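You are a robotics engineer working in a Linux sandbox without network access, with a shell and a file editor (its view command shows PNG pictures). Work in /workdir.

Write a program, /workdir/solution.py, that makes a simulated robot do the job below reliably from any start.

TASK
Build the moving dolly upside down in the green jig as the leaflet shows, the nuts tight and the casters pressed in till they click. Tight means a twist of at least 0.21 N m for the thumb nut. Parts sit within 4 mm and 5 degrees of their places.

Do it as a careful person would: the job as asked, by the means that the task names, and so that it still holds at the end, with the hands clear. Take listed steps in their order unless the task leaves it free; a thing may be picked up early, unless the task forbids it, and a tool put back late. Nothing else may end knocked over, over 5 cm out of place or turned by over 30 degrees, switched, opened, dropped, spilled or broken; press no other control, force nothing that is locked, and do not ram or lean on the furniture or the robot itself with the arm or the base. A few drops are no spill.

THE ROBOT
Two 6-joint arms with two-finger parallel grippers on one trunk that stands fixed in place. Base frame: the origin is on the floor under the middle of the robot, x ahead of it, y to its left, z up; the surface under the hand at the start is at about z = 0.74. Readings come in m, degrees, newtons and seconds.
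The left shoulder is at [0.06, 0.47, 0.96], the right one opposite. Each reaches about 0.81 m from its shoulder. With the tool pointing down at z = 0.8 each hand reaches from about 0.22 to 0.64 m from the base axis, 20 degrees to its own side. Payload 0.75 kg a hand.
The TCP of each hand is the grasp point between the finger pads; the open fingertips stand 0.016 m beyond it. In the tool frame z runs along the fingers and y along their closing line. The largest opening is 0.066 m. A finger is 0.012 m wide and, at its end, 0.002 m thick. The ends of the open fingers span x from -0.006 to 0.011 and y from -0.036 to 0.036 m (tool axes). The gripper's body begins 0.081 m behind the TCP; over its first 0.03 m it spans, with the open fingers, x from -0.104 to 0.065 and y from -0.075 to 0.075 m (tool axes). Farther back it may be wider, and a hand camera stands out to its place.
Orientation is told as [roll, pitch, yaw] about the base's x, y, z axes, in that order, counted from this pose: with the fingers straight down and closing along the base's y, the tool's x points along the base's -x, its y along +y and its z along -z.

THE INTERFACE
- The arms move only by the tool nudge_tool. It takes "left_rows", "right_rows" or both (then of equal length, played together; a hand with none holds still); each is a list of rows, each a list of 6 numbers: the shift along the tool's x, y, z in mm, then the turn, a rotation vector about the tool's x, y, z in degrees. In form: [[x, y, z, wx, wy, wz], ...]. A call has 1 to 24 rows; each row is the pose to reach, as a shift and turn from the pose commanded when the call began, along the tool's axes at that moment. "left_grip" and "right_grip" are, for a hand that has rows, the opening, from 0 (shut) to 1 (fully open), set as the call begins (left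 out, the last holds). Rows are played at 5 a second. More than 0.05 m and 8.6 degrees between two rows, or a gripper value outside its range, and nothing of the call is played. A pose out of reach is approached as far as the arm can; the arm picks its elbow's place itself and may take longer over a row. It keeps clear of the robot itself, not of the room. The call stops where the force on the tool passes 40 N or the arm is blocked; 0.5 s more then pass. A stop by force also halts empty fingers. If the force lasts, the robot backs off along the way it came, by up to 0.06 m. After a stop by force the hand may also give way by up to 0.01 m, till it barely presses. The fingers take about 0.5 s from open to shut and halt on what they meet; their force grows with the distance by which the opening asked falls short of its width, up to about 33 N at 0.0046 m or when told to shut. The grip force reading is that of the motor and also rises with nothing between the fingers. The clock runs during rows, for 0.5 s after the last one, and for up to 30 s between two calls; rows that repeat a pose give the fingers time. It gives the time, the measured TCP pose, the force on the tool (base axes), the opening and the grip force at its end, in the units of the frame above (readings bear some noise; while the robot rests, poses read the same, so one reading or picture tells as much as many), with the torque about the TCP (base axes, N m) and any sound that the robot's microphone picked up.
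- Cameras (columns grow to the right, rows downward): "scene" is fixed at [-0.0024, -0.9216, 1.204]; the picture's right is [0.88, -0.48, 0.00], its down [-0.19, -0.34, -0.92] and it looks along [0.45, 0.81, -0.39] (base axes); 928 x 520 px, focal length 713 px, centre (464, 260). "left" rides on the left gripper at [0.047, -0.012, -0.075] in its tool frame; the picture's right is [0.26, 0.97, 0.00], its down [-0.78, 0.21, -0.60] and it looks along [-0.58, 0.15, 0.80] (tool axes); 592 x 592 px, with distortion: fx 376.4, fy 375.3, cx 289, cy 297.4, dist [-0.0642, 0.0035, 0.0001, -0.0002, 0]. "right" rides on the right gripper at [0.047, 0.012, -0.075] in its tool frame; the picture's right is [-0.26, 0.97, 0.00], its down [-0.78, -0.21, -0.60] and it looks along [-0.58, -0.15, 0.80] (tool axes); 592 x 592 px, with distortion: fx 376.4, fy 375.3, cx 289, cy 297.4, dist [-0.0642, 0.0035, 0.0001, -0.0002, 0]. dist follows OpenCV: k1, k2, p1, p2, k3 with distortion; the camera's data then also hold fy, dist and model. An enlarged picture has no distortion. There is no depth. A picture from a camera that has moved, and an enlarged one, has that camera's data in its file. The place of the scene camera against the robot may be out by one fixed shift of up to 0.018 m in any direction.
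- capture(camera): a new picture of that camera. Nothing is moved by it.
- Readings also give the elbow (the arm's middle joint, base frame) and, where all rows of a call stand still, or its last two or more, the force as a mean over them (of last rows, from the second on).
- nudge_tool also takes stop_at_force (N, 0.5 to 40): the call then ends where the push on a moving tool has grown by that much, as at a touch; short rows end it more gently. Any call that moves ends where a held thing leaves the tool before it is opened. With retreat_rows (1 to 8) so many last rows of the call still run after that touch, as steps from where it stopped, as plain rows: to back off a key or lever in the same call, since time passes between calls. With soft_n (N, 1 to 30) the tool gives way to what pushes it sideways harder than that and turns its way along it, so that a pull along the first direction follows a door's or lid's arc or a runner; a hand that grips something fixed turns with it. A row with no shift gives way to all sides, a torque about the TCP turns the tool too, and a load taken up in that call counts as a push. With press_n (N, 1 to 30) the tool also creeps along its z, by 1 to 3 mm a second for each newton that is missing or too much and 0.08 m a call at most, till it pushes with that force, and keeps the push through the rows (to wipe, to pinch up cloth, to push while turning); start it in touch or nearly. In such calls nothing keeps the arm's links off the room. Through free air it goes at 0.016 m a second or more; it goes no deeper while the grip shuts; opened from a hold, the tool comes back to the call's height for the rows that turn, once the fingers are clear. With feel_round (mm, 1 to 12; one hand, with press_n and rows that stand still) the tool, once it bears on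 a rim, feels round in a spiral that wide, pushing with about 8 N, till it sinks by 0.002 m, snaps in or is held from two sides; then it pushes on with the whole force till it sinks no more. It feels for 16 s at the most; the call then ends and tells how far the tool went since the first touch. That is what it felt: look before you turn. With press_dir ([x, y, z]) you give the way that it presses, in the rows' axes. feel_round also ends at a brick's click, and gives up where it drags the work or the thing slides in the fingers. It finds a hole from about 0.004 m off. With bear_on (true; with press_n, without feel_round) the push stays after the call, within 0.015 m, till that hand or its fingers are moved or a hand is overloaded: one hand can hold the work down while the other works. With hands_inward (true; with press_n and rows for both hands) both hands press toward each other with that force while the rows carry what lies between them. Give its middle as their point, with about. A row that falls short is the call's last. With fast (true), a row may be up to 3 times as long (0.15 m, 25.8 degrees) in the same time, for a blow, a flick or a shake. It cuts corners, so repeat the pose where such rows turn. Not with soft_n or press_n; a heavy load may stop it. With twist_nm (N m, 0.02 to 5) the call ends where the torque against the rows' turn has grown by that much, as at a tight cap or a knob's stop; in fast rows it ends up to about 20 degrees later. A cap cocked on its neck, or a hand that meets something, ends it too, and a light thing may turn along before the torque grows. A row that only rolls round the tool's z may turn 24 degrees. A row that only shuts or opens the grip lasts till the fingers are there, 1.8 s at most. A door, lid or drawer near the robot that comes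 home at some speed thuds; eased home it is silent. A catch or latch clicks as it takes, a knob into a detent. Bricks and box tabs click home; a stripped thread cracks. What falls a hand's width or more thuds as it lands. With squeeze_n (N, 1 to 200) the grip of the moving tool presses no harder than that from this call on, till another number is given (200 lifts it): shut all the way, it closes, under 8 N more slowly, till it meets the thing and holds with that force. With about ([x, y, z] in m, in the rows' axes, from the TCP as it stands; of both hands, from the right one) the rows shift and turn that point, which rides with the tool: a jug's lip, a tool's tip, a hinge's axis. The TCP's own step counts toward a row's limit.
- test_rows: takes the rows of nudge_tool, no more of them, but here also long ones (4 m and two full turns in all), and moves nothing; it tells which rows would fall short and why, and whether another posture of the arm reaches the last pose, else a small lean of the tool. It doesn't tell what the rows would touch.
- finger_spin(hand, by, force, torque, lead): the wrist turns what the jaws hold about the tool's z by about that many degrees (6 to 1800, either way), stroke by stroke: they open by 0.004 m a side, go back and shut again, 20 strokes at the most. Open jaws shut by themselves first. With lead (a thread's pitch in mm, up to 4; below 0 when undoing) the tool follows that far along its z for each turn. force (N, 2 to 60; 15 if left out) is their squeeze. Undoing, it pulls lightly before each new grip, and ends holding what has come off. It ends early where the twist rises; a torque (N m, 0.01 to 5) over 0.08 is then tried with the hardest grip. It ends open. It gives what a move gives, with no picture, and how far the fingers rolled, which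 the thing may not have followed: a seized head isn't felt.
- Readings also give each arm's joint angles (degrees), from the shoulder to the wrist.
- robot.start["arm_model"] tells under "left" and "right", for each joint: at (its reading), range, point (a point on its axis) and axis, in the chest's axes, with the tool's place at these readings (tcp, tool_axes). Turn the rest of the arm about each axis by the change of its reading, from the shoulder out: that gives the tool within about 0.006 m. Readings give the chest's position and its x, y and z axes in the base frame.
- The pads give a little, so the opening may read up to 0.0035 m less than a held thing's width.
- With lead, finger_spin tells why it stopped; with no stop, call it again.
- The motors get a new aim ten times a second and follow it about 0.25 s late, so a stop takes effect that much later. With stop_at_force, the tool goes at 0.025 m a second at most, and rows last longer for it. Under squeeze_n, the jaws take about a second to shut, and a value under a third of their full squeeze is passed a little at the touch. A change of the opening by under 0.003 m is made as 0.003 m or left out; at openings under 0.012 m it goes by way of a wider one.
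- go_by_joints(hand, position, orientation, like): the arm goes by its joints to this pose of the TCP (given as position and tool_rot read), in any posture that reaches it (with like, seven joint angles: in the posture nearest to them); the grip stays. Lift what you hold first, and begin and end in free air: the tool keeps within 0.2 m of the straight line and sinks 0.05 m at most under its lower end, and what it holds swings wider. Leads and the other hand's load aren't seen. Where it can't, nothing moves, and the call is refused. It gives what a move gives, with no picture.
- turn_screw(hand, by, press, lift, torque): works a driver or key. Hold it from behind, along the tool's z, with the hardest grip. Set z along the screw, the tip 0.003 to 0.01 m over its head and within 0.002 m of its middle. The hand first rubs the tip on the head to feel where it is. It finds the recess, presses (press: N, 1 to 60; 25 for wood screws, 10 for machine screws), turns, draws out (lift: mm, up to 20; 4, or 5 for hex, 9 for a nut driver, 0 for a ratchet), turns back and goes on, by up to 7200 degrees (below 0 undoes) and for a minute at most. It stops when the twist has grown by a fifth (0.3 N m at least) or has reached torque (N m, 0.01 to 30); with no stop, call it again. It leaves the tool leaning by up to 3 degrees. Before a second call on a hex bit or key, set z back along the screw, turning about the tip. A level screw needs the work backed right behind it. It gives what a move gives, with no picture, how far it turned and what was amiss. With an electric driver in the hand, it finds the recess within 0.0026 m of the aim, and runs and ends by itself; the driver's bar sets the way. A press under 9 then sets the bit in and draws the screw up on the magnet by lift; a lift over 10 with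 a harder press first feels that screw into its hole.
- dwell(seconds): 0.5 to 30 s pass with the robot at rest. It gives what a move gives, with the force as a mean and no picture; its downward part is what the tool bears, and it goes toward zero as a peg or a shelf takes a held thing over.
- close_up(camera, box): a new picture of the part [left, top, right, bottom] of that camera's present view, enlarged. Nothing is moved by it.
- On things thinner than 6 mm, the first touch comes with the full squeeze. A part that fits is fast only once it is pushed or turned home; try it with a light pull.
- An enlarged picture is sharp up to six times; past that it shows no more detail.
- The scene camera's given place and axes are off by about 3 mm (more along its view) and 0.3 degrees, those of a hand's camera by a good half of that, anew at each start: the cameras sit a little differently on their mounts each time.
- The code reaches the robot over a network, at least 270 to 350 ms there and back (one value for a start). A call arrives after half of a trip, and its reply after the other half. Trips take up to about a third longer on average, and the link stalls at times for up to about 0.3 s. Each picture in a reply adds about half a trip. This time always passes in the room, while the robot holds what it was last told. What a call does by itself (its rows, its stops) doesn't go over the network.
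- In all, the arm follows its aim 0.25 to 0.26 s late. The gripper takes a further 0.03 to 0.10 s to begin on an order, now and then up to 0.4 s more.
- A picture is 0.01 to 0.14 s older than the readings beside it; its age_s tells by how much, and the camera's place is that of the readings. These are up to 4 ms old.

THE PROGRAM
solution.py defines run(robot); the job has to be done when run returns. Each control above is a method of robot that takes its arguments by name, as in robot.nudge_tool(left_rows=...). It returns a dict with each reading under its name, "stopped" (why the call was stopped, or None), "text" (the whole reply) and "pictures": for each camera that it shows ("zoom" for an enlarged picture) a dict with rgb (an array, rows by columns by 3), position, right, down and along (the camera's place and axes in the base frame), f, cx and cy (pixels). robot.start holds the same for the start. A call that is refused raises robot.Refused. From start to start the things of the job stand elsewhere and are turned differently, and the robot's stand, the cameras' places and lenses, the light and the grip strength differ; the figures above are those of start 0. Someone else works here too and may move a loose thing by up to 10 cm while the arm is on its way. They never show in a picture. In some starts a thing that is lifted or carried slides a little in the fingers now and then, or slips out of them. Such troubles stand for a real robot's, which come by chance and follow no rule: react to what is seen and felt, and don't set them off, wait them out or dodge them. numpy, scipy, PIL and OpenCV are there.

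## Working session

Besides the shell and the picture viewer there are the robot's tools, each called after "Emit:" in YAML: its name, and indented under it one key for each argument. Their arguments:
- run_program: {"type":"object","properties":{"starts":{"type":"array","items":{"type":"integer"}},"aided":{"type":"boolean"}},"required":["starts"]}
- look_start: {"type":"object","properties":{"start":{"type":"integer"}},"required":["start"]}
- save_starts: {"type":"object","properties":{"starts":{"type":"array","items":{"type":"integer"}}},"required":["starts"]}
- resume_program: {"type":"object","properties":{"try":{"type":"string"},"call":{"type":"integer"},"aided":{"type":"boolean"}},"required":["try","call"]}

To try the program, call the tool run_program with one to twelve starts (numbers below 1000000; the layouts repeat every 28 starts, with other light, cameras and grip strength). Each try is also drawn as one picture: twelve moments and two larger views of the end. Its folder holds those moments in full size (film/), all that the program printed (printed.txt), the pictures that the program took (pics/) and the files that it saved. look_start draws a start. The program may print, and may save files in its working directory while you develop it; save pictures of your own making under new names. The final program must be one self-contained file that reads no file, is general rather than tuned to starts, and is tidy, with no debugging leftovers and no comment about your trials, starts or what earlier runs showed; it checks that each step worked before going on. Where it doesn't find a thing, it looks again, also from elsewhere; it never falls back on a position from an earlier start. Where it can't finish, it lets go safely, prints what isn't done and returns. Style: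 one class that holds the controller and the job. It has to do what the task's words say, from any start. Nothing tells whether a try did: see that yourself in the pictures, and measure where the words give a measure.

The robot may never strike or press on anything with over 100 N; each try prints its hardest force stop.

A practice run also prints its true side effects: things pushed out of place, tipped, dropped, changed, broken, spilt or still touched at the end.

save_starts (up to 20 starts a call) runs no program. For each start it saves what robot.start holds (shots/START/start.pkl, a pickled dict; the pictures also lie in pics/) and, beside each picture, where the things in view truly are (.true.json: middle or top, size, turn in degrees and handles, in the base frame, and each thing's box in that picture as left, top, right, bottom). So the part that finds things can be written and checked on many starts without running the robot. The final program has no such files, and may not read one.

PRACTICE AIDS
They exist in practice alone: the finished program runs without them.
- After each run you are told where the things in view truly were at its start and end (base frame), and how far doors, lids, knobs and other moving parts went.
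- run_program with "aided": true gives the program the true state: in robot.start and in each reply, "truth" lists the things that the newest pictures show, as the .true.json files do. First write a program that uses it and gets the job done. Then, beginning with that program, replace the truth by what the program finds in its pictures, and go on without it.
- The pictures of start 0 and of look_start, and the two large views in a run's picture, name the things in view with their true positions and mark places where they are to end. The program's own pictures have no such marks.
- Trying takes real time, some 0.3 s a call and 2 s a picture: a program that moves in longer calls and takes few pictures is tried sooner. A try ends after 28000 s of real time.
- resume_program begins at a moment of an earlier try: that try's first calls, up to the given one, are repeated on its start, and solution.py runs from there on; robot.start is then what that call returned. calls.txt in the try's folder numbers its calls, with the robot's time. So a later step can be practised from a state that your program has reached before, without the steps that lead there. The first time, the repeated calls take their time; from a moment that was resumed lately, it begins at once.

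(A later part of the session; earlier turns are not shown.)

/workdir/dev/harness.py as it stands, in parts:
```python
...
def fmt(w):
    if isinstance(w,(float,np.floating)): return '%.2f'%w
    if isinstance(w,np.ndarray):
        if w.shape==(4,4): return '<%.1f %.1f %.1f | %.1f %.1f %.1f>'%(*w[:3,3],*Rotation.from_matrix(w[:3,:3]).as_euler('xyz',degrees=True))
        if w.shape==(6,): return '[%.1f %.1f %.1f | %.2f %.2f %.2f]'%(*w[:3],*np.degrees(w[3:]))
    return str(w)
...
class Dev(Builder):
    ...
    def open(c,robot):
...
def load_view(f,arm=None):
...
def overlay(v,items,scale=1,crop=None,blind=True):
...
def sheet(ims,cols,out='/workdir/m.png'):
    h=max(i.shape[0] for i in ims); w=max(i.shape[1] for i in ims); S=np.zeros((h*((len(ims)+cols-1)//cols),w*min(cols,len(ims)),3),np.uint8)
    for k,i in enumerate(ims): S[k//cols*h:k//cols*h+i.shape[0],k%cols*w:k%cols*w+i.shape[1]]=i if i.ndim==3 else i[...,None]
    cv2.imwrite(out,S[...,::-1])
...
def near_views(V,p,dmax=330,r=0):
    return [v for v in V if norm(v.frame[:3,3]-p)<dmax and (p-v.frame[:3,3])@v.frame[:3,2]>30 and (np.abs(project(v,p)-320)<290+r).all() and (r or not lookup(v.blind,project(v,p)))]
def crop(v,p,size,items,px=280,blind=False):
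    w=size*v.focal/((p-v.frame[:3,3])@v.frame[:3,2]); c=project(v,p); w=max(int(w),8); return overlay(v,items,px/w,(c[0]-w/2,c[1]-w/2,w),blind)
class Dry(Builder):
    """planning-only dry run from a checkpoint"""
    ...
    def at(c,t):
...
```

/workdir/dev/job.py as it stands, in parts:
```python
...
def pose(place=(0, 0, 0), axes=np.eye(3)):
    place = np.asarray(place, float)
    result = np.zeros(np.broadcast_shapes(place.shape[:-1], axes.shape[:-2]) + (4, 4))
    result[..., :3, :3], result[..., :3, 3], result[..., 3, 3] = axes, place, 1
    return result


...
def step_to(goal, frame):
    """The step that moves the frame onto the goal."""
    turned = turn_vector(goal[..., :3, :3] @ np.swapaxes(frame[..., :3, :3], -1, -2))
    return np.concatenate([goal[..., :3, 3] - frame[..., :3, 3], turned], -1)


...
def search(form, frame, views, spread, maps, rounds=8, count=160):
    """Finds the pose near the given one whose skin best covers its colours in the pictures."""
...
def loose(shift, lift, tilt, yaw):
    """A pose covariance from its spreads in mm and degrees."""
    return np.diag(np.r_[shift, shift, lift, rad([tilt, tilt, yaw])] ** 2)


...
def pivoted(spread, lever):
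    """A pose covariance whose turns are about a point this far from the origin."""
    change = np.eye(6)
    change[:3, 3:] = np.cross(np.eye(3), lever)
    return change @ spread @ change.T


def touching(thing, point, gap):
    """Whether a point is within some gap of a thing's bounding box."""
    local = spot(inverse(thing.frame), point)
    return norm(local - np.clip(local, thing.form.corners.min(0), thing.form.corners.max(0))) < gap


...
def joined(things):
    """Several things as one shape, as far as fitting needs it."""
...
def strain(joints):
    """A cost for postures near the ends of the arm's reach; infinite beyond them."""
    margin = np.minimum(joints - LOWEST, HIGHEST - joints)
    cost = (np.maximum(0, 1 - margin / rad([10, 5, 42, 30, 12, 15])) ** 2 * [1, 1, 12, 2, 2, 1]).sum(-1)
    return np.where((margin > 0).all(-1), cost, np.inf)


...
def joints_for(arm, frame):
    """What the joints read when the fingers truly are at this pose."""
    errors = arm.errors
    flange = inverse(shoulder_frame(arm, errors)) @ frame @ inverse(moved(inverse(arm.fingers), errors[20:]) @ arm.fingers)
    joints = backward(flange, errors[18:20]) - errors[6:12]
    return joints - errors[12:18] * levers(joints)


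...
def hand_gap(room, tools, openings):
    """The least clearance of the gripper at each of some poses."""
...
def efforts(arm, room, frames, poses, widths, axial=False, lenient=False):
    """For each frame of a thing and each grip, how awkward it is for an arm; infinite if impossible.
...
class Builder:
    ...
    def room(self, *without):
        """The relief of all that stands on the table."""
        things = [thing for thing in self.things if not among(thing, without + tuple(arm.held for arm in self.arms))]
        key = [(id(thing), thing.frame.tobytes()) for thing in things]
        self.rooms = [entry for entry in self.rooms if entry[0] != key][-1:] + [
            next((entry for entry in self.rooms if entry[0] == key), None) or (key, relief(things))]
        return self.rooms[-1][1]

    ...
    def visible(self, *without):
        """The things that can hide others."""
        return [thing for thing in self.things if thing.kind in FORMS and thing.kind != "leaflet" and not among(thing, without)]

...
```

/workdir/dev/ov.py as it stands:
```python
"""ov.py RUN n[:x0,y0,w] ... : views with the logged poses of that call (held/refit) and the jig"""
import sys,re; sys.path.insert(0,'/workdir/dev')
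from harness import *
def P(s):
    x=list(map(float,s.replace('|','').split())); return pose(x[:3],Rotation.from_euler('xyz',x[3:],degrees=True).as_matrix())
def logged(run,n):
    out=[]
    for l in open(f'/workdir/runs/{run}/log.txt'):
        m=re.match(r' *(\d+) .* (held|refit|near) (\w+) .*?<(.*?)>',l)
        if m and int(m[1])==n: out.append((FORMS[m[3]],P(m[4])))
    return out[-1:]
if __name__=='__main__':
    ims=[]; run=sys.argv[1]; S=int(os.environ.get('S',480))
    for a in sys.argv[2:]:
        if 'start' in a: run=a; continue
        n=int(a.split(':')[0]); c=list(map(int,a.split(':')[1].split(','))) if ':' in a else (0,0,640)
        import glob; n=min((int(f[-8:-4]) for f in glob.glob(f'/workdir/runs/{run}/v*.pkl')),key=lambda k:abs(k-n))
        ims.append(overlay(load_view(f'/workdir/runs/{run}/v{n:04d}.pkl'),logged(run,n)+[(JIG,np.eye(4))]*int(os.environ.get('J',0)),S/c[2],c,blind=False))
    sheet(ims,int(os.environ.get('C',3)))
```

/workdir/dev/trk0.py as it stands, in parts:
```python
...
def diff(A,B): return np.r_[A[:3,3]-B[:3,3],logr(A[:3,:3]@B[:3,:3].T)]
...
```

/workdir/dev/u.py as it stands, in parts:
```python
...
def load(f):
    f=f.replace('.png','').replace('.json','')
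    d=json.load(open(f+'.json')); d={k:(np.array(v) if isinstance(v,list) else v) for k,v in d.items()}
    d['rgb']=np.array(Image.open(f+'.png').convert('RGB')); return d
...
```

View /workdir/m.png

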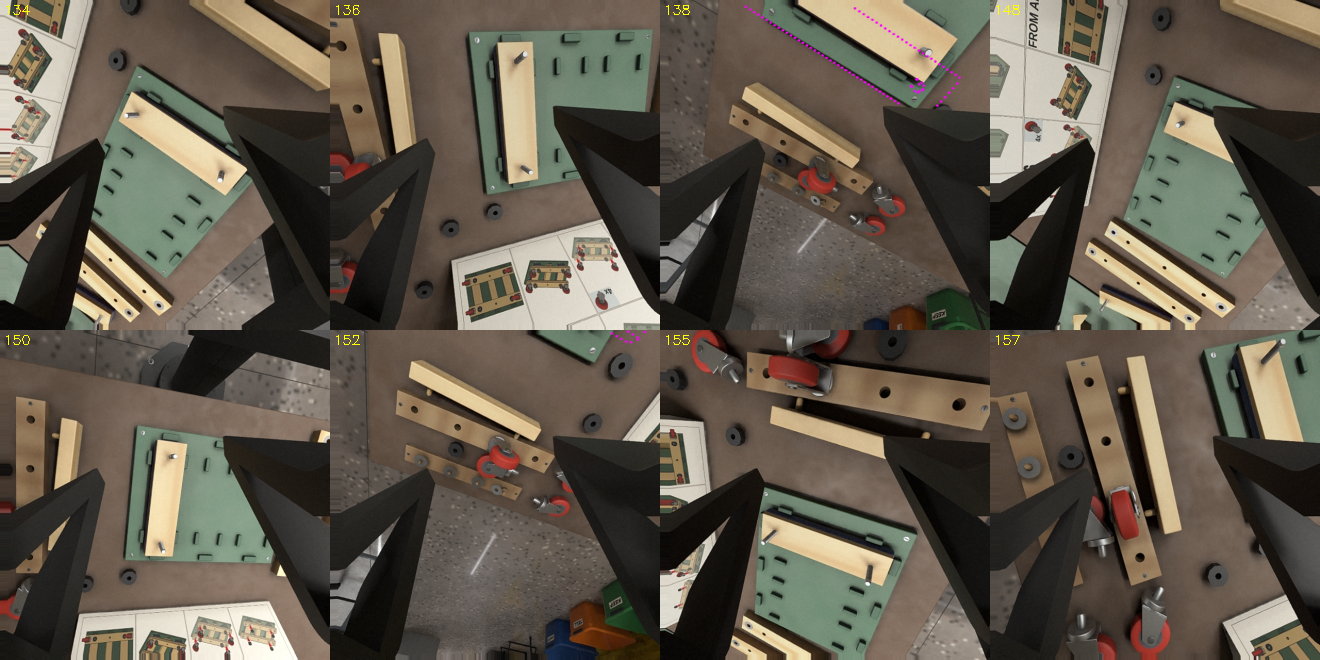

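```bash
cd /workdir; S=400 C=3 python3 dev/ov.py 035_start52 95 97 99 142 144 146; cp m.png m1.png; S=330 C=4 python3 dev/ov.py 035_start34 134 136 138 148 150 152 155 157
```

```text
(no output)
```

View /workdir/m1.png

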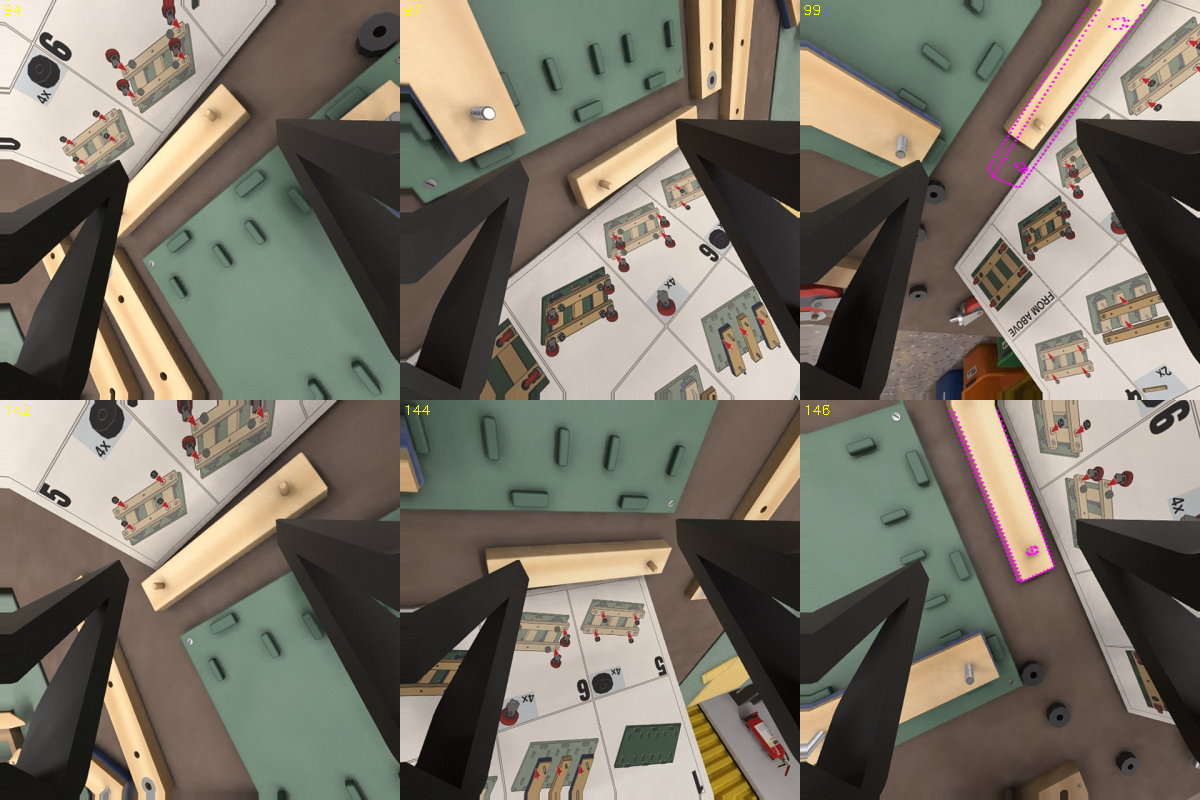

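```bash
cd /workdir; cat > /tmp/st.py <<'E'
import sys; sys.path.insert(0,'/workdir/dev')
from t5 import *
def state(run,label='survey'):
    t=[float(l.split()[1]) for l in open(f'/workdir/runs/{run}/log.txt') if 'MARK '+label in l][0]
    arms=pickle.load(open(f'/workdir/runs/{run}/arms.pkl','rb'))
    fs=[f for f in glob.glob('/workdir/ck/*.pkl') if abs(float(os.path.basename(f).split('_')[0])-t)<.06]
    f=min(fs,key=lambda f:norm(pickle.load(open(f,'rb'))['arms'][0].errors-arms[0].errors))
    import shutil; shutil.copy(f,'/workdir/ck/9999.0_0_0.pkl'); b=Dry.at(9999); os.remove('/workdir/ck/9999.0_0_0.pkl'); return b
E
cp /tmp/st.py dev/st.py; cat > /tmp/a.py <<'E'
import sys; sys.path.insert(0,'dev')
from st import *
b=state('035_start52')
r=b.all('rail')[0]; r.frame=r.home=pose([0,-100,12])
c=b.all('slat')[0]; G=GRIPS['slat']; c.frame=P('185.6 64.6 0 | 0 0 90.9')
for arm in b.arms:
  print(arm.name, arm.shoulder+arm.errors[:3])
  for f in c.frame@SYMMETRY['slat']:
    e=efforts(arm,b.room(c),f[None],G.poses,G.widths,False,True)[0]
    J=joints_for(arm,f@G.poses); ok=np.isfinite(strain(J))
    print(np.isfinite(e).sum(),ok.sum())
    for k in np.flatnonzero(ok)[:6]: print('  ',e[k],strain(J[k]),hand_gap(b.room(c),(f@G.poses[k])[None],47),fmt(G.poses[k]),np.degrees(J[k]))
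E
python3 /tmp/a.py
```

```text
right [-380.17 -394.11  217.39]
0 0
0 0
left [-383.6   549.02  219.09]
0 0
0 0
```

```bash
cd /workdir; W=170 dev/lg 035_start36 | awk '$1>=505 && $1<=562' | grep -v follow | cut -c1-165 | tail -50; echo; grep -n "passed its limit" runs/035_start43/log.txt | cut -c1-220
```

```text
505 1112s refit nut 0.74 241 <77.0 101.5 63.2 | 0.1 0.1 176.0> [0.4 0.1 0.2 | -0.11 -0.10 -13.87]
505 1112s offset 0.48 393 [-4.1 1.5 0.8 | -0.36 -0.10 0.49]
505 1112s NUT [ 81.09 100.01  62.39] in tool <0.2 -1.5 13.4 | -163.9 37.1 25.3>
508 1123s refit nut 0.73 239 <77.1 101.5 63.1 | 0.0 0.1 168.0> [0.1 0.0 0.3 | -0.01 -0.09 -7.99]
508 1123s offset 0.50 393 [-3.9 1.6 1.0 | -0.36 -0.11 0.57]
508 1123s NUT [81.02 99.97 62.03] in tool <0.9 -1.3 13.9 | -158.6 34.7 34.8>
511 1136s refit nut 0.71 244 <77.1 101.3 62.4 | -0.1 0.0 154.7> [-0.0 -0.3 -0.2 | 0.12 -0.06 -13.36]
511 1136s offset 0.47 391 [-4.0 1.4 0.9 | -0.19 -0.13 0.67]
511 1136s NUT [81.11 99.85 61.56] in tool <1.8 -1.6 12.8 | -151.2 28.8 48.8>
514 1147s refit nut 0.72 242 <76.6 101.4 61.8 | 0.1 0.1 142.0> [-0.5 0.1 -0.3 | -0.12 -0.06 -12.71]
514 1147s offset 0.47 402 [-4.2 1.5 0.5 | -0.34 -0.12 0.52]
514 1147s NUT [80.8  99.91 61.25] in tool <0.9 -0.9 12.9 | -145.7 22.3 60.8>
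517 1160s refit nut 0.73 237 <76.7 101.5 61.3 | -0.1 0.0 133.4> [0.1 0.1 -0.1 | 0.02 -0.06 -8.55]
517 1160s offset 0.48 392 [-4.3 1.5 0.5 | -0.32 -0.08 0.50]
517 1160s NUT [ 80.95 100.    60.79] in tool <1.1 -1.3 13.9 | -143.3 17.1 68.5>
518 1165s   >> nudge_tool stopped in row 8 (left hand): the torque grew by the amount asked; the commanded pose is now the measured one
521 1169s refit nut 0.75 235 <77.0 101.5 61.4 | -0.0 0.1 125.2> [0.3 -0.0 0.3 | -0.08 -0.08 -8.19]
521 1169s offset 0.49 401 [-4.0 1.6 0.7 | -0.33 -0.10 0.44]
521 1169s NUT [80.94 99.92 60.71] in tool <-0.4 -1.1 14.2 | -141.6 12.1 75.1>
523 1173s step 0.39 27.80
524 1174s step 0.40 27.80
525 1175s step 0.28 27.40
526 1177s step 0.04 26.50
527 1178s step 0.18 26.00
528 1179s step 0.15 25.80
529 1181s step 0.20 26.00
530 1182s step 0.22 26.00
531 1183s step 0.18 26.00
532 1185s step 0.21 26.20
533 1186s step -0.02 26.00
534 1187s step 0.11 25.10
535 1188s step 0.08 24.40
536 1190s step 0.10 23.70
537 1191s step 0.25 23.50
538 1193s   >> nudge_tool stopped in row 2 (left hand): the force on the tool passed its limit at 41 N (the readings are from after the stop); the commanded pose is 
539 1194s TROUBLE the left arm was stopped: stopped in row 2 (left hand): the force on the tool passed its limit at 41 N (the readings are from after the stop); the 
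550 1222s near nut 0.68 <79.6 99.2 61.1 | -0.3 -0.4 116.6>
550 1222s sweep left <1.5 0.0 12.5 | 180.0 -40.0 180.0> [-344. -464.]
553 1233s refit nut 0.74 236 <78.7 100.4 61.6 | -0.2 0.0 116.0> [-0.9 1.2 0.5 | 0.06 -0.18 -0.65]
553 1233s offset 0.56 324 [-2.0 0.7 0.7 | -0.08 -0.15 0.32]
553 1233s NUT [80.64 99.71 60.93] in tool <19.2 1.9 32.2 | -140.6 6.5 82.3>
556 1239s   >> nudge_tool stopped in row 4 (left hand): the torque grew by the amount asked; the commanded pose is now the measured one
559 1242s refit nut 0.73 247 <76.8 101.4 61.5 | -0.1 -0.0 117.2> [-1.9 0.9 -0.1 | 0.05 -0.09 1.24]
559 1242s offset 0.47 391 [-3.9 1.5 0.7 | -0.23 -0.22 0.62]
559 1242s NUT [80.69 99.86 60.8 ] in tool <2.8 0.2 12.4 | -140.5 7.3 81.0>
561 1246s step 0.45 27.10

506: 582 1220.5 c165   >> nudge_tool stopped in row 20 (left hand): the force on the tool passed its limit at 40 N (the readings are from after the stop); the commanded pose is now the measured one
```

```bash
cd /workdir; W=150 dev/lg 035_start43 'fetch|TROUBLE|DONE|seek|laid|sweep|passed' | awk '$1>=320 && $1<=861' | head -70
```

```text
320 638s fetch washer right <-2.4 -9.0 10.7 | -180.0 50.0 -105.0> 26.00 <78.8 100.2 58.0 | 0.0 0.0 0.0>
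346 687s laid washer [-5.1 -4.4 5.0 | 1.61 -6.06 0.53]
346 687s TROUBLE the washer does not lie in its place
355 709s DONE washer
355 709s fetch washer right <1.2 -4.4 13.0 | 180.0 25.0 -75.0> 26.00 <-77.1 100.3 58.0 | 0.0 0.0 0.0>
383 759s laid washer [-0.7 -0.9 1.5 | 0.37 -0.13 -0.09]
383 759s DONE washer
383 759s fetch washer right <-1.7 -1.7 13.3 | -180.0 15.0 -135.0> 26.00 <79.4 -100.0 58.0 | 0.0 0.0 0.0>
402 790s laid washer [-0.1 0.4 0.9 | 0.25 -0.34 -0.06]
402 790s DONE washer
431 839s seek washer 0.33 <-141.4 -402.2 29.3 | -28.4 17.1 -7.5>
438 861s seek washer 0.24 <-85.2 -413.6 20.2 | -15.4 41.8 -1.8>
438 861s seek washer 0.33 <261.7 -413.8 22.7 | -13.2 -21.0 0.3>
445 886s seek washer 0.27 <260.3 -359.6 20.8 | 40.3 -39.5 -12.1>
445 886s seek washer 0.31 <-26.2 -419.2 17.1 | 13.8 17.8 1.5>
452 909s seek washer 0.25 <35.9 -414.5 19.7 | 8.0 55.7 6.0>
452 909s seek washer 0.30 <-84.7 -417.0 17.3 | 0.8 43.1 0.6>
479 963s seek washer 0.35 <264.4 -357.6 22.0 | 5.6 -10.3 -2.9>
487 992s seek washer 0.32 <264.4 -356.6 18.0 | 0.3 -6.3 -0.1>
487 992s seek washer 0.27 <92.6 -412.8 14.1 | 8.8 -33.5 -9.2>
494 1019s seek washer 0.42 <52.3 -417.2 11.8 | 5.5 18.0 -8.1>
494 1019s seek washer 0.27 <36.1 -420.3 13.3 | 22.7 -0.8 0.0>
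501 1045s seek washer 0.47 <52.6 -417.3 12.5 | 6.1 18.5 2.3>
501 1045s fetch washer right <-0.1 0.0 13.2 | 180.0 5.0 180.0> 26.00 <-76.5 -99.9 58.0 | 0.0 0.0 0.0>
521 1086s laid washer [0.6 0.2 1.6 | 0.45 0.59 -0.15]
521 1086s DONE washer
521 1086s fetch nut right <-9.5 0.0 14.2 | 180.0 40.0 180.0> 27.70 <-79.7 145.6 58.4 | 0.0 0.0 0.0>
545 1140s fetch nut left <3.5 -0.0 13.2 | 180.0 20.0 -0.0> 27.70 <78.8 100.2 68.6 | 0.0 0.0 0.0>
571 1183s sweep left <1.5 0.0 12.5 | 180.0 -35.0 180.0> [-336. -460.]
582 1220s   >> nudge_tool stopped in row 20 (left hand): the force on the tool passed its limit at 40 N (the readings are from after the stop); the co
664 1436s DONE nut
664 1436s fetch nut right <7.2 -5.2 12.4 | 180.0 -30.0 144.0> 27.70 <-77.1 100.3 68.6 | 0.0 0.0 0.0>
685 1480s sweep left <-0.0 0.0 12.5 | 180.0 0.0 180.0> [-244. -560.]
720 1579s DONE nut
720 1579s fetch nut right <-5.4 0.0 11.2 | 180.0 -20.0 -0.0> 27.70 <79.4 -100.0 68.6 | 0.0 0.0 0.0>
739 1616s sweep right <1.5 0.0 12.5 | 180.0 -20.0 180.0> [-252. -400.]
799 1836s DONE nut
799 1836s fetch nut right <-6.1 -4.5 11.9 | 180.0 40.0 -144.0> 27.70 <-76.5 -99.9 68.6 | 0.0 0.0 0.0>
815 1869s sweep right <-0.0 0.0 12.5 | 180.0 0.0 180.0> [-148. -464.]
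850 1973s DONE nut
861 2000s fetch caster left <-6.6 10.2 -13.2 | -180.0 -87.0 -57.0> 9.20 <-114.0 294.8 16.5 | 93.5 0.0 150.0>
```

```bash
cd /workdir; cat > /tmp/a.py <<'E'
import sys; sys.path.insert(0,'dev')
from st import *
b=state('035_start36','lay_washers')
v=load_view('runs/035_start36/v0514.pkl'); stud=np.array([77.5,100,66.5])
built=[t for t in b.visible() if t.home is not None and touching(t,stud,130)]
print([(t.kind,fmt(t.frame)) for t in built])
J=joined(built); sp=pivoted(loose(0.8,0.5,0.15,0.2),stud)
f1=fit(J,np.eye(4),[v],sp,[],None,(8,4,3),0); f2=fit(J,np.eye(4),[v],4*sp,[],None,(16,8,4,3),0)
for f in f1,f2: print(f.quality,f.count,fmt(step_to(f.frame@pose(stud),pose(stud))))
sheet([overlay(v,[(J,f.frame)],1,None,False) for f in (f1,f2)],2)
E
python3 /tmp/a.py; W=200 dev/lg 035_start36 'NUT|offset|sweep|measured' | awk '$1>=340 && $1<=505' | head -40
```

```text
[('jig', '<0.0 0.0 0.0 | 0.0 0.0 0.0>'), ('board', '<79.6 1.2 33.1 | -0.0 0.0 89.9>'), ('rail', '<1.3 100.1 12.0 | -0.0 0.0 0.4>'), ('slat', '<1.1 0.2 11.9 | -0.0 -0.0 0.6>'), ('washer', '<78.5 99.4 52.0 | 0.0 0.0 0.1>')]
0.16317731885392273 462 [-1.6 -0.1 0.5 | 0.25 0.21 -0.21]
0.4138522090046381 463 [-4.2 1.5 0.5 | -0.33 -0.11 0.52]
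345 716s offset 0.53 321 [0.2 -0.6 0.8 | 0.05 -0.20 -0.19]
347 719s offset 0.69 193 [0.6 0.5 0.0 | 0.00 0.00 0.01]
349 723s offset 0.70 280 [-0.1 -0.2 -0.2 | 0.01 -0.02 0.04]
352 731s offset 0.55 426 [-0.0 -0.5 -0.3 | -0.15 -0.00 -0.06]
354 734s offset 0.57 224 [-0.0 -0.5 0.1 | 0.03 -0.01 0.17]
354 734s measured board 0.77 [0.4 1.2 0.1 | -0.02 -0.02 -0.16]
354 734s measured board 0.75 [0.1 -1.2 0.1 | 0.00 -0.00 0.06]
354 734s measured rail 0.59 [1.7 0.0 0.0 | 0.01 -0.03 0.32]
354 734s measured rail 0.55 [1.3 0.1 0.0 | -0.02 0.02 0.36]
354 734s measured slat 0.59 [1.1 0.2 -0.1 | -0.01 -0.03 0.61]
365 765s offset 0.61 341 [1.1 0.3 1.5 | 0.00 -0.20 0.11]
380 786s offset 0.60 341 [0.6 0.4 1.0 | -0.04 -0.15 0.08]
390 808s offset 0.63 615 [-0.1 -0.3 0.9 | -0.06 -0.06 0.05]
399 821s offset 0.61 705 [0.4 -0.1 0.9 | -0.03 -0.03 -0.09]
410 847s offset 0.64 600 [0.1 0.3 0.8 | 0.01 -0.03 0.16]
423 867s offset 0.64 610 [-0.6 0.1 0.8 | 0.01 -0.19 -0.02]
433 888s offset 0.62 672 [0.4 -0.2 0.4 | 0.02 0.25 -0.05]
442 902s offset 0.59 659 [0.4 -0.4 0.1 | 0.03 0.19 -0.06]
452 927s offset 0.57 360 [0.4 0.4 1.2 | 0.06 -0.11 0.03]
458 938s sweep left <1.5 0.0 12.5 | 180.0 -40.0 180.0> [-344. -464.]
461 948s offset 0.53 300 [-1.0 0.6 0.5 | 0.01 -0.14 0.05]
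461 948s NUT [ 79.21 100.05  68.27] in tool <21.4 0.4 33.5 | 140.2 -0.3 -90.7>
466 964s offset 0.53 391 [-0.5 0.3 0.2 | 0.37 -0.65 0.28]
466 964s NUT [ 78.89 100.03  68.29] in tool <1.6 -0.5 11.9 | 140.1 1.2 -88.8>
469 975s offset 0.54 391 [-0.7 0.7 -0.2 | 0.40 -0.65 0.22]
469 975s NUT [78.94 99.78 67.93] in tool <1.9 -0.7 12.4 | 140.7 8.8 -79.3>
472 986s offset 0.53 387 [-0.7 0.7 -0.0 | 0.25 -0.69 0.30]
472 986s NUT [79.01 99.53 67.63] in tool <1.9 -1.7 11.8 | 142.0 14.1 -72.6>
475 998s offset 0.54 388 [-0.6 0.4 0.2 | 0.23 -0.66 0.20]
475 998s NUT [78.86 99.75 67.17] in tool <1.9 -0.2 12.7 | 140.2 0.7 -89.1>
478 1010s offset 0.56 391 [-1.4 1.4 -0.2 | 0.20 -0.65 0.36]
478 1010s NUT [78.95 99.6  66.78] in tool <3.3 0.5 12.4 | 140.7 8.2 -80.1>
481 1021s offset 0.54 384 [-1.3 1.8 0.1 | 0.22 -0.65 0.38]
481 1021s NUT [78.97 99.74 66.25] in tool <2.2 -0.5 11.8 | 142.0 13.2 -73.2>
484 1032s offset 0.56 386 [-1.7 2.3 -0.1 | 0.14 -0.65 0.50]
484 1032s NUT [78.66 99.39 66.03] in tool <2.9 -1.3 11.8 | 145.7 21.3 -62.1>
487 1044s offset 0.55 382 [-2.1 2.3 -0.1 | 0.12 -0.69 0.66]
487 1044s NUT [79.02 99.28 65.58] in tool <3.1 -1.2 12.0 | 151.2 28.9 -48.6>
490 1055s offset 0.52 379 [-2.6 2.2 -0.0 | 0.08 -0.62 0.72]
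490 1055s NUT [79.52 99.41 65.07] in tool <2.2 -1.8 12.5 | 149.5 27.1 -52.2>
```

View /workdir/m.png

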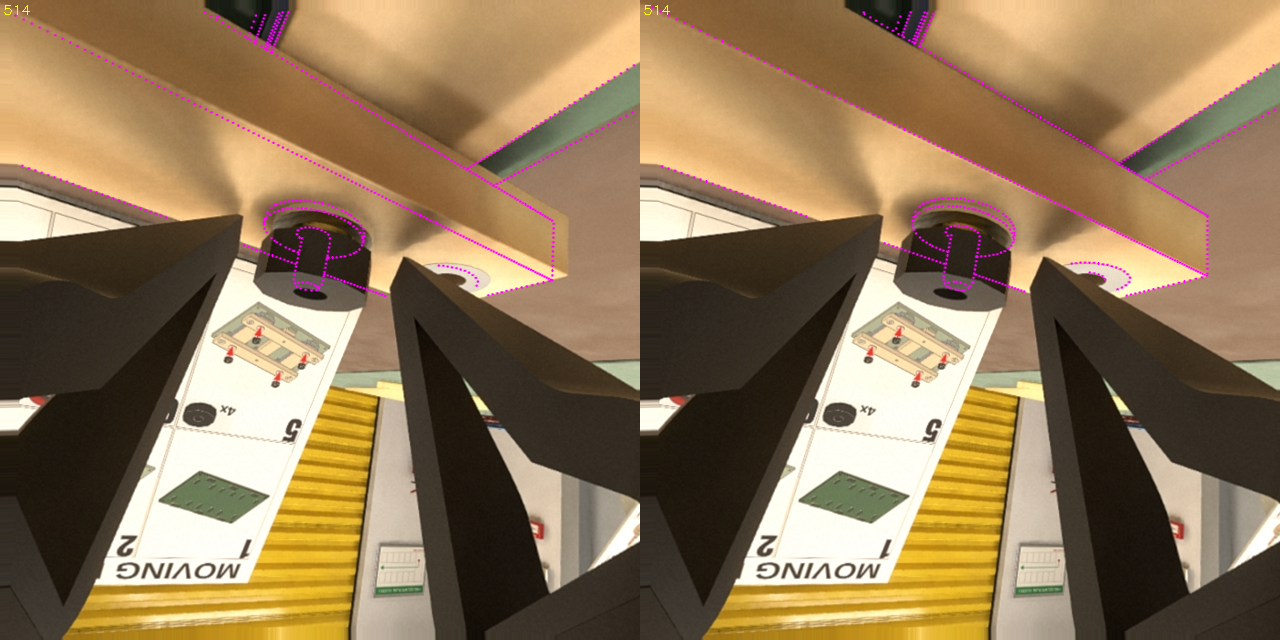

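```bash
cd /workdir; cat > /tmp/a.py <<'E'
import re,glob,numpy as np
np.set_printoptions(precision=1,suppress=True,linewidth=200)
for f in sorted(glob.glob('runs/035*/log.txt')):
    G=[];cur=None;out=[]
    for l in open(f):
        m=re.search(r'sweep (\w+) <.*\| \S+ (\S+)',l)
        if m: cur=[]; G.append((m[1][0]+m[2][:-2],cur))
        m=re.search(r'refit nut (\S+) \d+ <(\S+) (\S+) (\S+)',l)
        if m: r=list(map(float,m.groups()))
        m=re.search(r'offset (\S+) \d+ \[(\S+) (\S+) (\S+)',l)
        if m: o=list(map(float,m.groups()))
        if ' NUT ' in l: cur.append(r+o)
    for k,c in G:
        c=np.array(c); d=c[:,1:3]-c[:,5:7]
        out.append('%s n%d q%.2f/%.2f j%.1f/%.1f rng%.1f'%(k,len(c),c[:,0].min(),c[:,4].min(),np.abs(np.diff(c[:,1:3],axis=0)).max(),np.abs(np.diff(c[:,5:7],axis=0)).max(),np.ptp(d,axis=0).max()))
    print(f[14:16],' | '.join(out))
E
python3 /tmp/a.py;  W=170 dev/lg 035_start43 | awk '$1>=571 && $1<=600' | grep -v follow | cut -c1-165 | head -30
```

```text
29 l-40 n21 q0.70/0.39 j1.8/2.2 rng3.0 | r0 n9 q0.73/0.60 j1.4/0.8 rng0.8 | r0 n9 q0.70/0.43 j1.3/1.4 rng1.5 | r0 n9 q0.71/0.60 j0.5/0.6 rng0.3
31 l-40 n19 q0.73/0.46 j1.6/1.4 rng2.1 | r0 n9 q0.68/0.55 j0.9/0.7 rng0.8 | r0 n9 q0.66/0.34 j1.0/1.1 rng0.6 | r0 n9 q0.69/0.59 j1.3/1.3 rng0.2
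34 
35 l-35 n21 q0.70/0.51 j1.7/2.6 rng1.4 | r0 n9 q0.71/0.57 j1.8/1.7 rng0.5 | r0 n9 q0.71/0.41 j1.4/0.6 rng1.1 | r0 n9 q0.71/0.62 j0.7/0.8 rng0.3
36 l-40 n20 q0.71/0.47 j0.9/1.0 rng2.4 | l-40 n3 q0.73/0.47 j1.9/1.9 rng0.5 | r0 n9 q0.70/0.46 j1.0/1.4 rng1.6 | r0 n9 q0.68/0.32 j1.3/1.4 rng1.4 | r0 n9 q0.68/0.58 j1.3/1.2 rng0.4
38 l-40 n19 q0.69/0.47 j1.1/1.1 rng0.9 | r0 n9 q0.71/0.55 j0.9/1.0 rng0.8 | r0 n9 q0.68/0.47 j0.5/0.5 rng0.5 | r0 n9 q0.71/0.59 j0.8/0.8 rng0.2
39 l-40 n21 q0.73/0.43 j1.2/1.4 rng2.0 | r0 n9 q0.71/0.54 j1.1/0.9 rng1.1 | r0 n9 q0.69/0.41 j0.9/1.3 rng1.0 | r0 n9 q0.71/0.60 j0.9/0.9 rng0.3
42 l-40 n20 q0.72/0.49 j0.8/1.0 rng1.7 | r0 n9 q0.69/0.45 j1.2/1.4 rng2.1 | r0 n9 q0.68/0.39 j1.3/0.7 rng1.6 | r0 n9 q0.68/0.61 j0.7/0.6 rng0.3
43 l-35 n20 q0.70/0.52 j1.7/2.1 rng1.8 | l0 n9 q0.72/0.42 j1.1/1.3 rng0.6 | r-20 n17 q0.73/0.49 j1.6/1.3 rng1.4 | r0 n9 q0.70/0.63 j0.7/0.6 rng0.2
47 l-30 n20 q0.73/0.48 j1.7/1.7 rng1.2 | r0 n9 q0.72/0.47 j1.3/0.9 rng1.6 | r0 n9 q0.69/0.43 j1.4/1.1 rng1.3 | r0 n9 q0.71/0.66 j1.2/1.3 rng0.3
51 l-40 n21 q0.67/0.45 j1.1/1.7 rng1.8 | r0 n9 q0.71/0.52 j1.6/1.6 rng0.4 | r0 n9 q0.70/0.44 j1.4/0.7 rng1.8 | r0 n9 q0.70/0.55 j0.8/1.2 rng0.5
52 
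571 1183s sweep left <1.5 0.0 12.5 | 180.0 -35.0 180.0> [-336. -460.]
573 1187s refit nut 0.80 232 <78.4 99.3 69.4 | -0.1 -0.0 143.8> [-0.4 -0.9 0.8 | 0.07 -0.03 -0.22]
573 1187s offset 0.54 323 [0.4 -0.6 0.6 | 0.04 -0.15 0.24]
573 1187s NUT [77.99 99.95 68.81] in tool <16.2 -1.3 32.1 | -148.9 16.2 64.3>
578 1201s refit nut 0.78 240 <79.0 100.8 68.8 | -0.2 -0.2 163.4> [0.6 1.5 -0.2 | 0.27 0.05 19.66]
578 1201s offset 0.56 362 [0.5 0.4 0.5 | 0.34 -0.39 0.28]
578 1201s NUT [ 78.59 100.41  68.34] in tool <1.3 -0.1 13.3 | -155.7 26.2 45.9>
581 1212s refit nut 0.80 244 <79.4 99.7 68.6 | 0.0 -0.1 146.9> [0.4 -1.1 0.3 | 0.02 0.08 -16.49]
581 1212s offset 0.55 364 [0.9 -0.6 0.5 | -0.00 -0.19 0.15]
581 1212s NUT [ 78.55 100.29  68.14] in tool <0.9 -1.6 12.3 | -149.5 18.3 62.2>
582 1220s   >> nudge_tool stopped in row 20 (left hand): the force on the tool passed its limit at 40 N (the readings are from after the stop); the commanded pose is
585 1226s refit nut 0.81 238 <79.4 99.6 68.3 | -0.0 -0.0 136.0> [-0.0 -0.1 0.1 | 0.04 0.02 -10.92]
585 1226s offset 0.55 362 [0.3 -0.5 0.6 | -0.11 -0.20 0.16]
585 1226s NUT [ 79.1  100.15  67.74] in tool <1.3 -0.3 13.2 | -146.9 12.3 71.4>
587 1229s step 0.11 26.70
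588 1230s step 0.01 26.70
589 1232s step -0.01 26.70
590 1233s step 0.09 26.70
591 1234s step 0.10 26.70
592 1235s step -0.02 26.70
593 1236s step 0.00 26.70
594 1238s step -0.01 26.70
595 1239s step -0.06 26.40
596 1240s step -0.05 26.40
597 1241s step -0.10 26.40
598 1242s step -0.08 26.40
599 1244s step -0.04 26.40
600 1245s step -0.09 26.40
```

```bash
cd /workdir; cat > /tmp/a.py <<'E'
import re,glob,numpy as np
for f in sorted(glob.glob('runs/03[45]*/log.txt')):
    out=[]
    for l in open(f):
        m=re.search(r'sweep (\w+) <.*\| \S+ (\S+)',l)
        if m: out.append('\n   '+m[1][0]+m[2][:-2]+':')
        m=re.search(r' step (\S+) (\S+)',l)
        if m: out.append('%d/%s'%(100*float(m[1]),m[2][1:-1]))
        if 'torque grew' in l: out.append('T')
        m=re.search(r'NUT \[ *(\S+) +(\S+) +([\d.]+)',l)
        if m and out and ('/' in out[-1] or out[-1]=='T'): out.append('[%s]'%m[3][:4])
    s=' '.join(out)
    print(f[14:16],*[x for x in s.split('\n') if x.strip() and (not x.strip().startswith(('r0','l0')) or '035' in f and f[14:16] in('29','31'))],sep='\n' ,end='\n') if out else 0
E
python3 /tmp/a.py | cut -c1-260
```

```text
16
   l-30: 
   l-35: T [61.3] 32/7.8 35/7.8 28/7.7 26/7.3 10/6.6 22/6.1 37/6.0 35/6.0 50/6.0 [61.3] 
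17
   l-30: T [61.5] -6/6.2 39/5.9 43/5.9 42/5.9 50/5.9 [61.5] 
18
   l-35: T [61.8] 9/6.4 35/6.0 40/6.0 47/6.0 [61.2] 
20
   l-40: T [61.1] 42/7.5 [59.4] 
21
   l-35: T [61.2] 30/8.0 25/7.6 18/7.3 0/6.6 19/5.9 44/5.9 [61.2] 
22
   l-35: T [61.5] 15/5.9 30/5.9 45/5.9 [61.0] 
25
   l-40: T [61.4] 40/6.3 38/6.3 56/6.3 [60.9] 
29
   l-40: T [60.8] 31/7.6 23/7.6 25/7.0 21/6.1 21/5.8 34/5.8 30/5.8 33/5.8 43/6.1 [60.7] 
   r0: T [61.] 32/5.8 60/5.8 [61.2] 
   r0: T [61.6] 49/6.7 49/7.0 19/6.7 15/5.8 25/4.3 33/3.4 30/2.5 68/2.5 [60.6] 
   r0: T [61.1] 20/6.4 32/5.8 50/5.8 [60.7]
31
   l-40: T [61.3] 30/7.8 23/7.3 20/6.6 31/6.0 34/5.8 37/6.0 51/6.0 [61.5] 
   r0: T [60.4] 31/7.8 11/7.4 19/6.7 20/6.0 37/5.8 60/6.0 [60.1] 
   r0: T [58.7] 15/7.3 14/6.6 22/6.1 28/6.0 42/6.0 48/6.2 48/6.6 44/6.6 6/4.1 0/1.7 36/0.6 62/0.6 [60.3] 
   r0: T [60.8] 53/7.4 [60.6]
35
   l-35: T [61.0] 25/7.3 16/6.7 12/6.1 28/5.8 28/5.8 30/5.8 42/6.1 28/6.7 27/7.0 [61.8] 
36
   l-40: T [60.7] 39/7.8 40/7.8 28/7.4 4/6.5 18/6.0 15/5.8 20/6.0 22/6.0 18/6.0 21/6.2 -2/6.0 11/5.1 8/4.4 10/3.7 25/3.5 
   l-40: T [60.8] 45/7.1 [61.3] 
38
   l-40: T [60.8] 30/7.0 39/7.0 38/7.4 56/7.7 [60.5] 
39
   l-40: T [61.2] 34/7.9 28/7.7 23/7.2 21/6.5 28/5.9 25/5.9 16/6.0 15/5.9 34/6.5 12/7.2 18/7.7 10/7.9 2/7.9 8/7.7 2/7.2 -6/6.5 20/5.9 53/6.0 [60.9] 
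42
   l-40: T [61.3] 26/6.0 32/5.6 35/5.6 43/5.6 [61.0] 
43
   l-35: 11/6.7 1/6.7 -1/6.7 9/6.7 10/6.7 -2/6.7 0/6.7 -1/6.7 -6/6.4 -5/6.4 -10/6.4 -8/6.4 -4/6.4 -9/6.4 -11/6.4 -3/6.4 -9/6.4 -4/6.4 4/6.4 7/6.4 [67.2] T [61.6] 25/5.7 32/5.7 26/5.7 34/6.0 34/6.0 33/6.0 26/6.4 34/6.7 32/7.0 [61.5] 
   r-20: T [60.0] 21/7.3 13/7.0 21/6.4 37/6.0 31/6.0 50/6.0 [60.6] 
47
   l-30: T [61.5] 22/5.8 31/5.8 28/5.8 37/5.8 44/6.2 41/6.2 38/7.0 [61.2] 
51
   l-40: T [60.8] 16/6.4 33/6.0 43/6.0 [60.4] 
```

```bash
cd /workdir; cat > /tmp/a.py <<'E'
import sys; sys.path.insert(0,'dev')
from st import *
V=[load_view(f) for f in sorted(glob.glob('runs/035_start43/v*.pkl')) if 402<int(f[-8:-4])<505 or int(f[-8:-4])<40]
f=P('52.6 -417.3 12.5 | 6.1 18.5 2.3')
N=near_views(V,f[:3,3],340)
sheet([crop(v,f[:3,3],80,[],200,True) for v in N[:18]],6)
E
python3 /tmp/a.py;  W=170 dev/lg 035_start43 'washer' | awk '$1<=67 || $1>=494 && $1<=510'
```

```text
67 137s washer <94.4 -415.6 17.4 | 0.2 0.9 0.0> 0.80
67 137s washer <-25.4 -415.5 17.2 | -0.4 1.3 -0.0> 0.77
67 137s washer <-85.2 -415.2 17.1 | -1.3 -0.5 0.3> 0.71
67 137s seek washer 0.36 <-143.6 -406.2 14.9 | -4.3 1.9 0.9>
494 1019s near washer 0.19 <92.3 -411.6 13.9 | 6.8 -40.0 -3.0>
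494 1019s seek washer 0.42 <52.3 -417.2 11.8 | 5.5 18.0 -8.1>
494 1019s seek washer 0.27 <36.1 -420.3 13.3 | 22.7 -0.8 0.0>
501 1045s near washer 0.22 <37.2 -421.2 11.7 | 22.7 -2.8 -3.3>
501 1045s seek washer 0.47 <52.6 -417.3 12.5 | 6.1 18.5 2.3>
501 1045s fetch washer right <-0.1 0.0 13.2 | 180.0 5.0 180.0> 26.00 <-76.5 -99.9 58.0 | 0.0 0.0 0.0>
503 1056s refit washer 0.58 184 <52.2 -417.5 12.5 | 6.1 18.4 2.3> [-0.3 -0.2 0.0 | -0.01 -0.05 0.05]
509 1065s held washer 24.80 0.58 195 <52.1 -421.5 39.5 | 1.7 18.4 1.9> [1.3 -5.2 0.2 | -4.42 -0.73 0.98]
```

View /workdir/m.png

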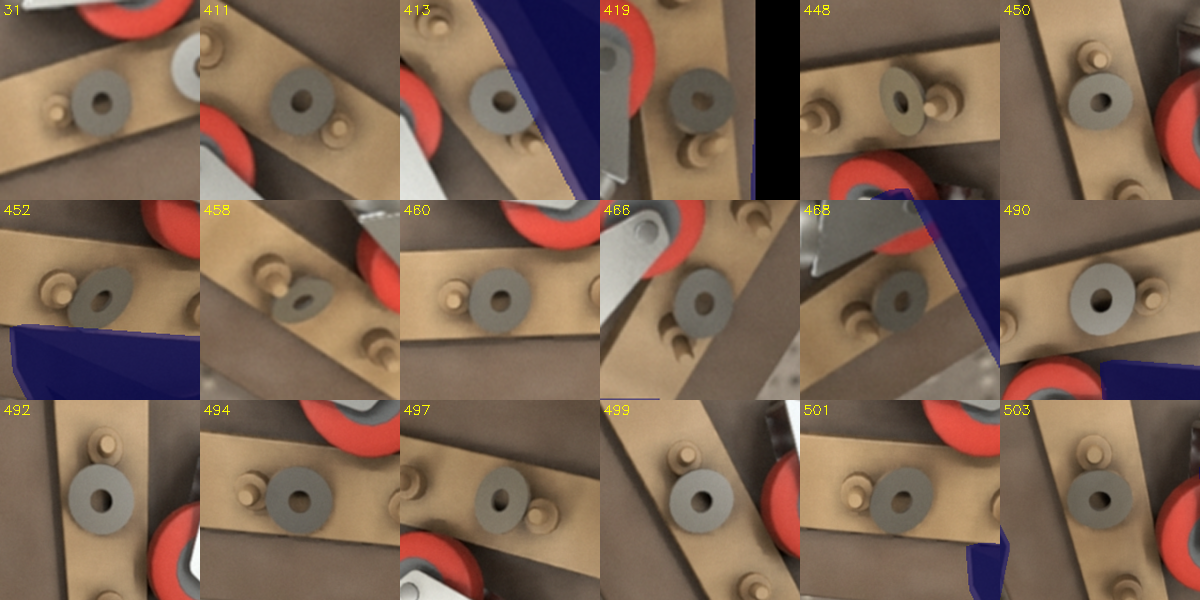

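```bash
cd /workdir; for s in 31 35 47 51; do echo "== $s"; W=140 dev/lg 035_start$s | grep -v follow | grep -B7 'TROUBLE.*left the tool' | grep -E 'fetch|closed|held |bring|>>|near' | cut -c1-140; done
```

```text
== 31
602 1397s bring 3.41 <-77.6 143.0 59.0 | 0.0 0.0 180.0>
606 1412s held caster 32.50 0.54 415 <-79.7 142.0 89.2 | 2.4 -6.6 179.4> [-1.6 0.4 0.9 | -1.93 6.31 -0.26]
608 1416s held caster 32.40 0.52 421 <-80.4 140.0 124.2 | 3.2 -7.4 179.3> [-0.2 0.1 -0.4 | 0.05 0.56 0.20]
608 1416s bring 0.07 <-19.5 -253.6 16.5 | 93.5 0.0 165.0>
609 1420s   >> nudge_tool stopped in row 9 (right hand): the held thing left the tool; the commanded pose is now the measured one
610 1421s TROUBLE the right arm was stopped: stopped in row 9 (right hand): the held thing left the tool; the commanded pose is now the meas
790 1802s fetch caster right <0.1 7.2 -3.6 | 7.3 -44.8 84.8> 35.00 <59.2 -261.6 16.5 | 93.5 0.0 150.0>
796 1818s closed 33.90 32.40 [1.2 0.2 0.5 | -0.08 0.04 -0.02]
798 1820s held caster 33.90 0.61 409 <-142.8 -402.0 45.6 | 93.3 0.3 -119.5> [-0.3 0.6 -0.3 | 0.06 -0.07 -0.74]
798 1820s bring 0.80 <59.2 -261.6 16.5 | 93.5 0.0 150.0>
799 1824s   >> nudge_tool stopped in row 6 (right hand): the held thing left the tool; the commanded pose is now the measured one
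800 1825s TROUBLE the right arm was stopped: stopped in row 6 (right hand): the held thing left the tool; the commanded pose is now the meas
== 35
824 1811s fetch caster right <2.5 15.1 12.3 | -172.7 44.8 95.2> 35.00 <42.6 -320.2 27.3 | 0.0 0.0 60.0>
831 1829s closed 33.10 33.10 [-0.2 2.0 0.4 | 0.19 -0.07 0.07]
832 1832s   >> nudge_tool stopped in row 6 (right hand): the held thing left the tool; the commanded pose is now the measured one
833 1833s TROUBLE the right arm was stopped: stopped in row 6 (right hand): the held thing left the tool; the commanded pose is now the meas
== 47
578 1367s fetch caster left <-5.6 8.6 -17.3 | 0.0 -72.0 123.0> 9.20 <-70.9 378.9 16.5 | 93.5 0.0 75.0>
586 1390s closed 8.70 31.20 [-0.8 0.2 -0.8 | 0.13 0.20 0.15]
588 1392s held caster 8.70 0.62 401 <-151.1 -115.8 32.3 | 94.1 0.9 -21.6> [0.4 -1.1 1.2 | -0.32 0.08 -0.16]
588 1392s bring 0.14 <27.4 227.4 16.5 | 93.5 0.0 -105.0>
589 1395s   >> nudge_tool stopped in row 5 (left hand): the held thing left the tool; the commanded pose is now the measured one
590 1396s TROUBLE the left arm was stopped: stopped in row 5 (left hand): the held thing left the tool; the commanded pose is now the measur
== 51
836 1777s fetch caster right <2.0 17.0 8.5 | 171.6 -51.7 -83.4> 35.00 <42.7 -319.9 27.4 | 0.0 0.0 150.0>
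843 1798s closed 34.10 27.60 [-0.3 -0.2 0.8 | -0.08 -0.08 -0.15]
845 1801s held caster 34.10 0.63 451 <-138.7 -198.8 47.5 | 93.1 0.3 6.5> [-0.3 -0.0 -0.0 | -0.16 0.36 0.28]
845 1801s bring 2.03 <42.7 -319.9 27.4 | 0.0 0.0 165.0>
846 1806s   >> nudge_tool stopped in row 12 (right hand): the held thing left the tool; the commanded pose is now the measured one
847 1807s TROUBLE the right arm was stopped: stopped in row 12 (right hand): the held thing left the tool; the commanded pose is now the mea
962 2049s fetch caster right <4.2 0.0 33.3 | 180.0 10.0 180.0> 27.00 <-77.2 -141.1 51.1 | 0.0 0.0 -90.0>
968 2062s closed 26.40 27.80 [0.2 0.4 0.0 | 0.30 -0.13 -0.01]
970 2064s held caster 26.40 0.56 430 <115.8 -320.1 46.0 | 0.7 0.6 60.8> [-0.3 0.2 0.7 | 0.74 0.06 0.71]
970 2064s bring 0.17 <-77.2 -141.1 51.1 | 0.0 0.0 -90.0>
971 2068s   >> nudge_tool stopped in row 10 (right hand): the held thing left the tool; the commanded pose is now the measured one
972 2069s TROUBLE the right arm was stopped: stopped in row 10 (right hand): the held thing left the tool; the commanded pose is now the mea
```

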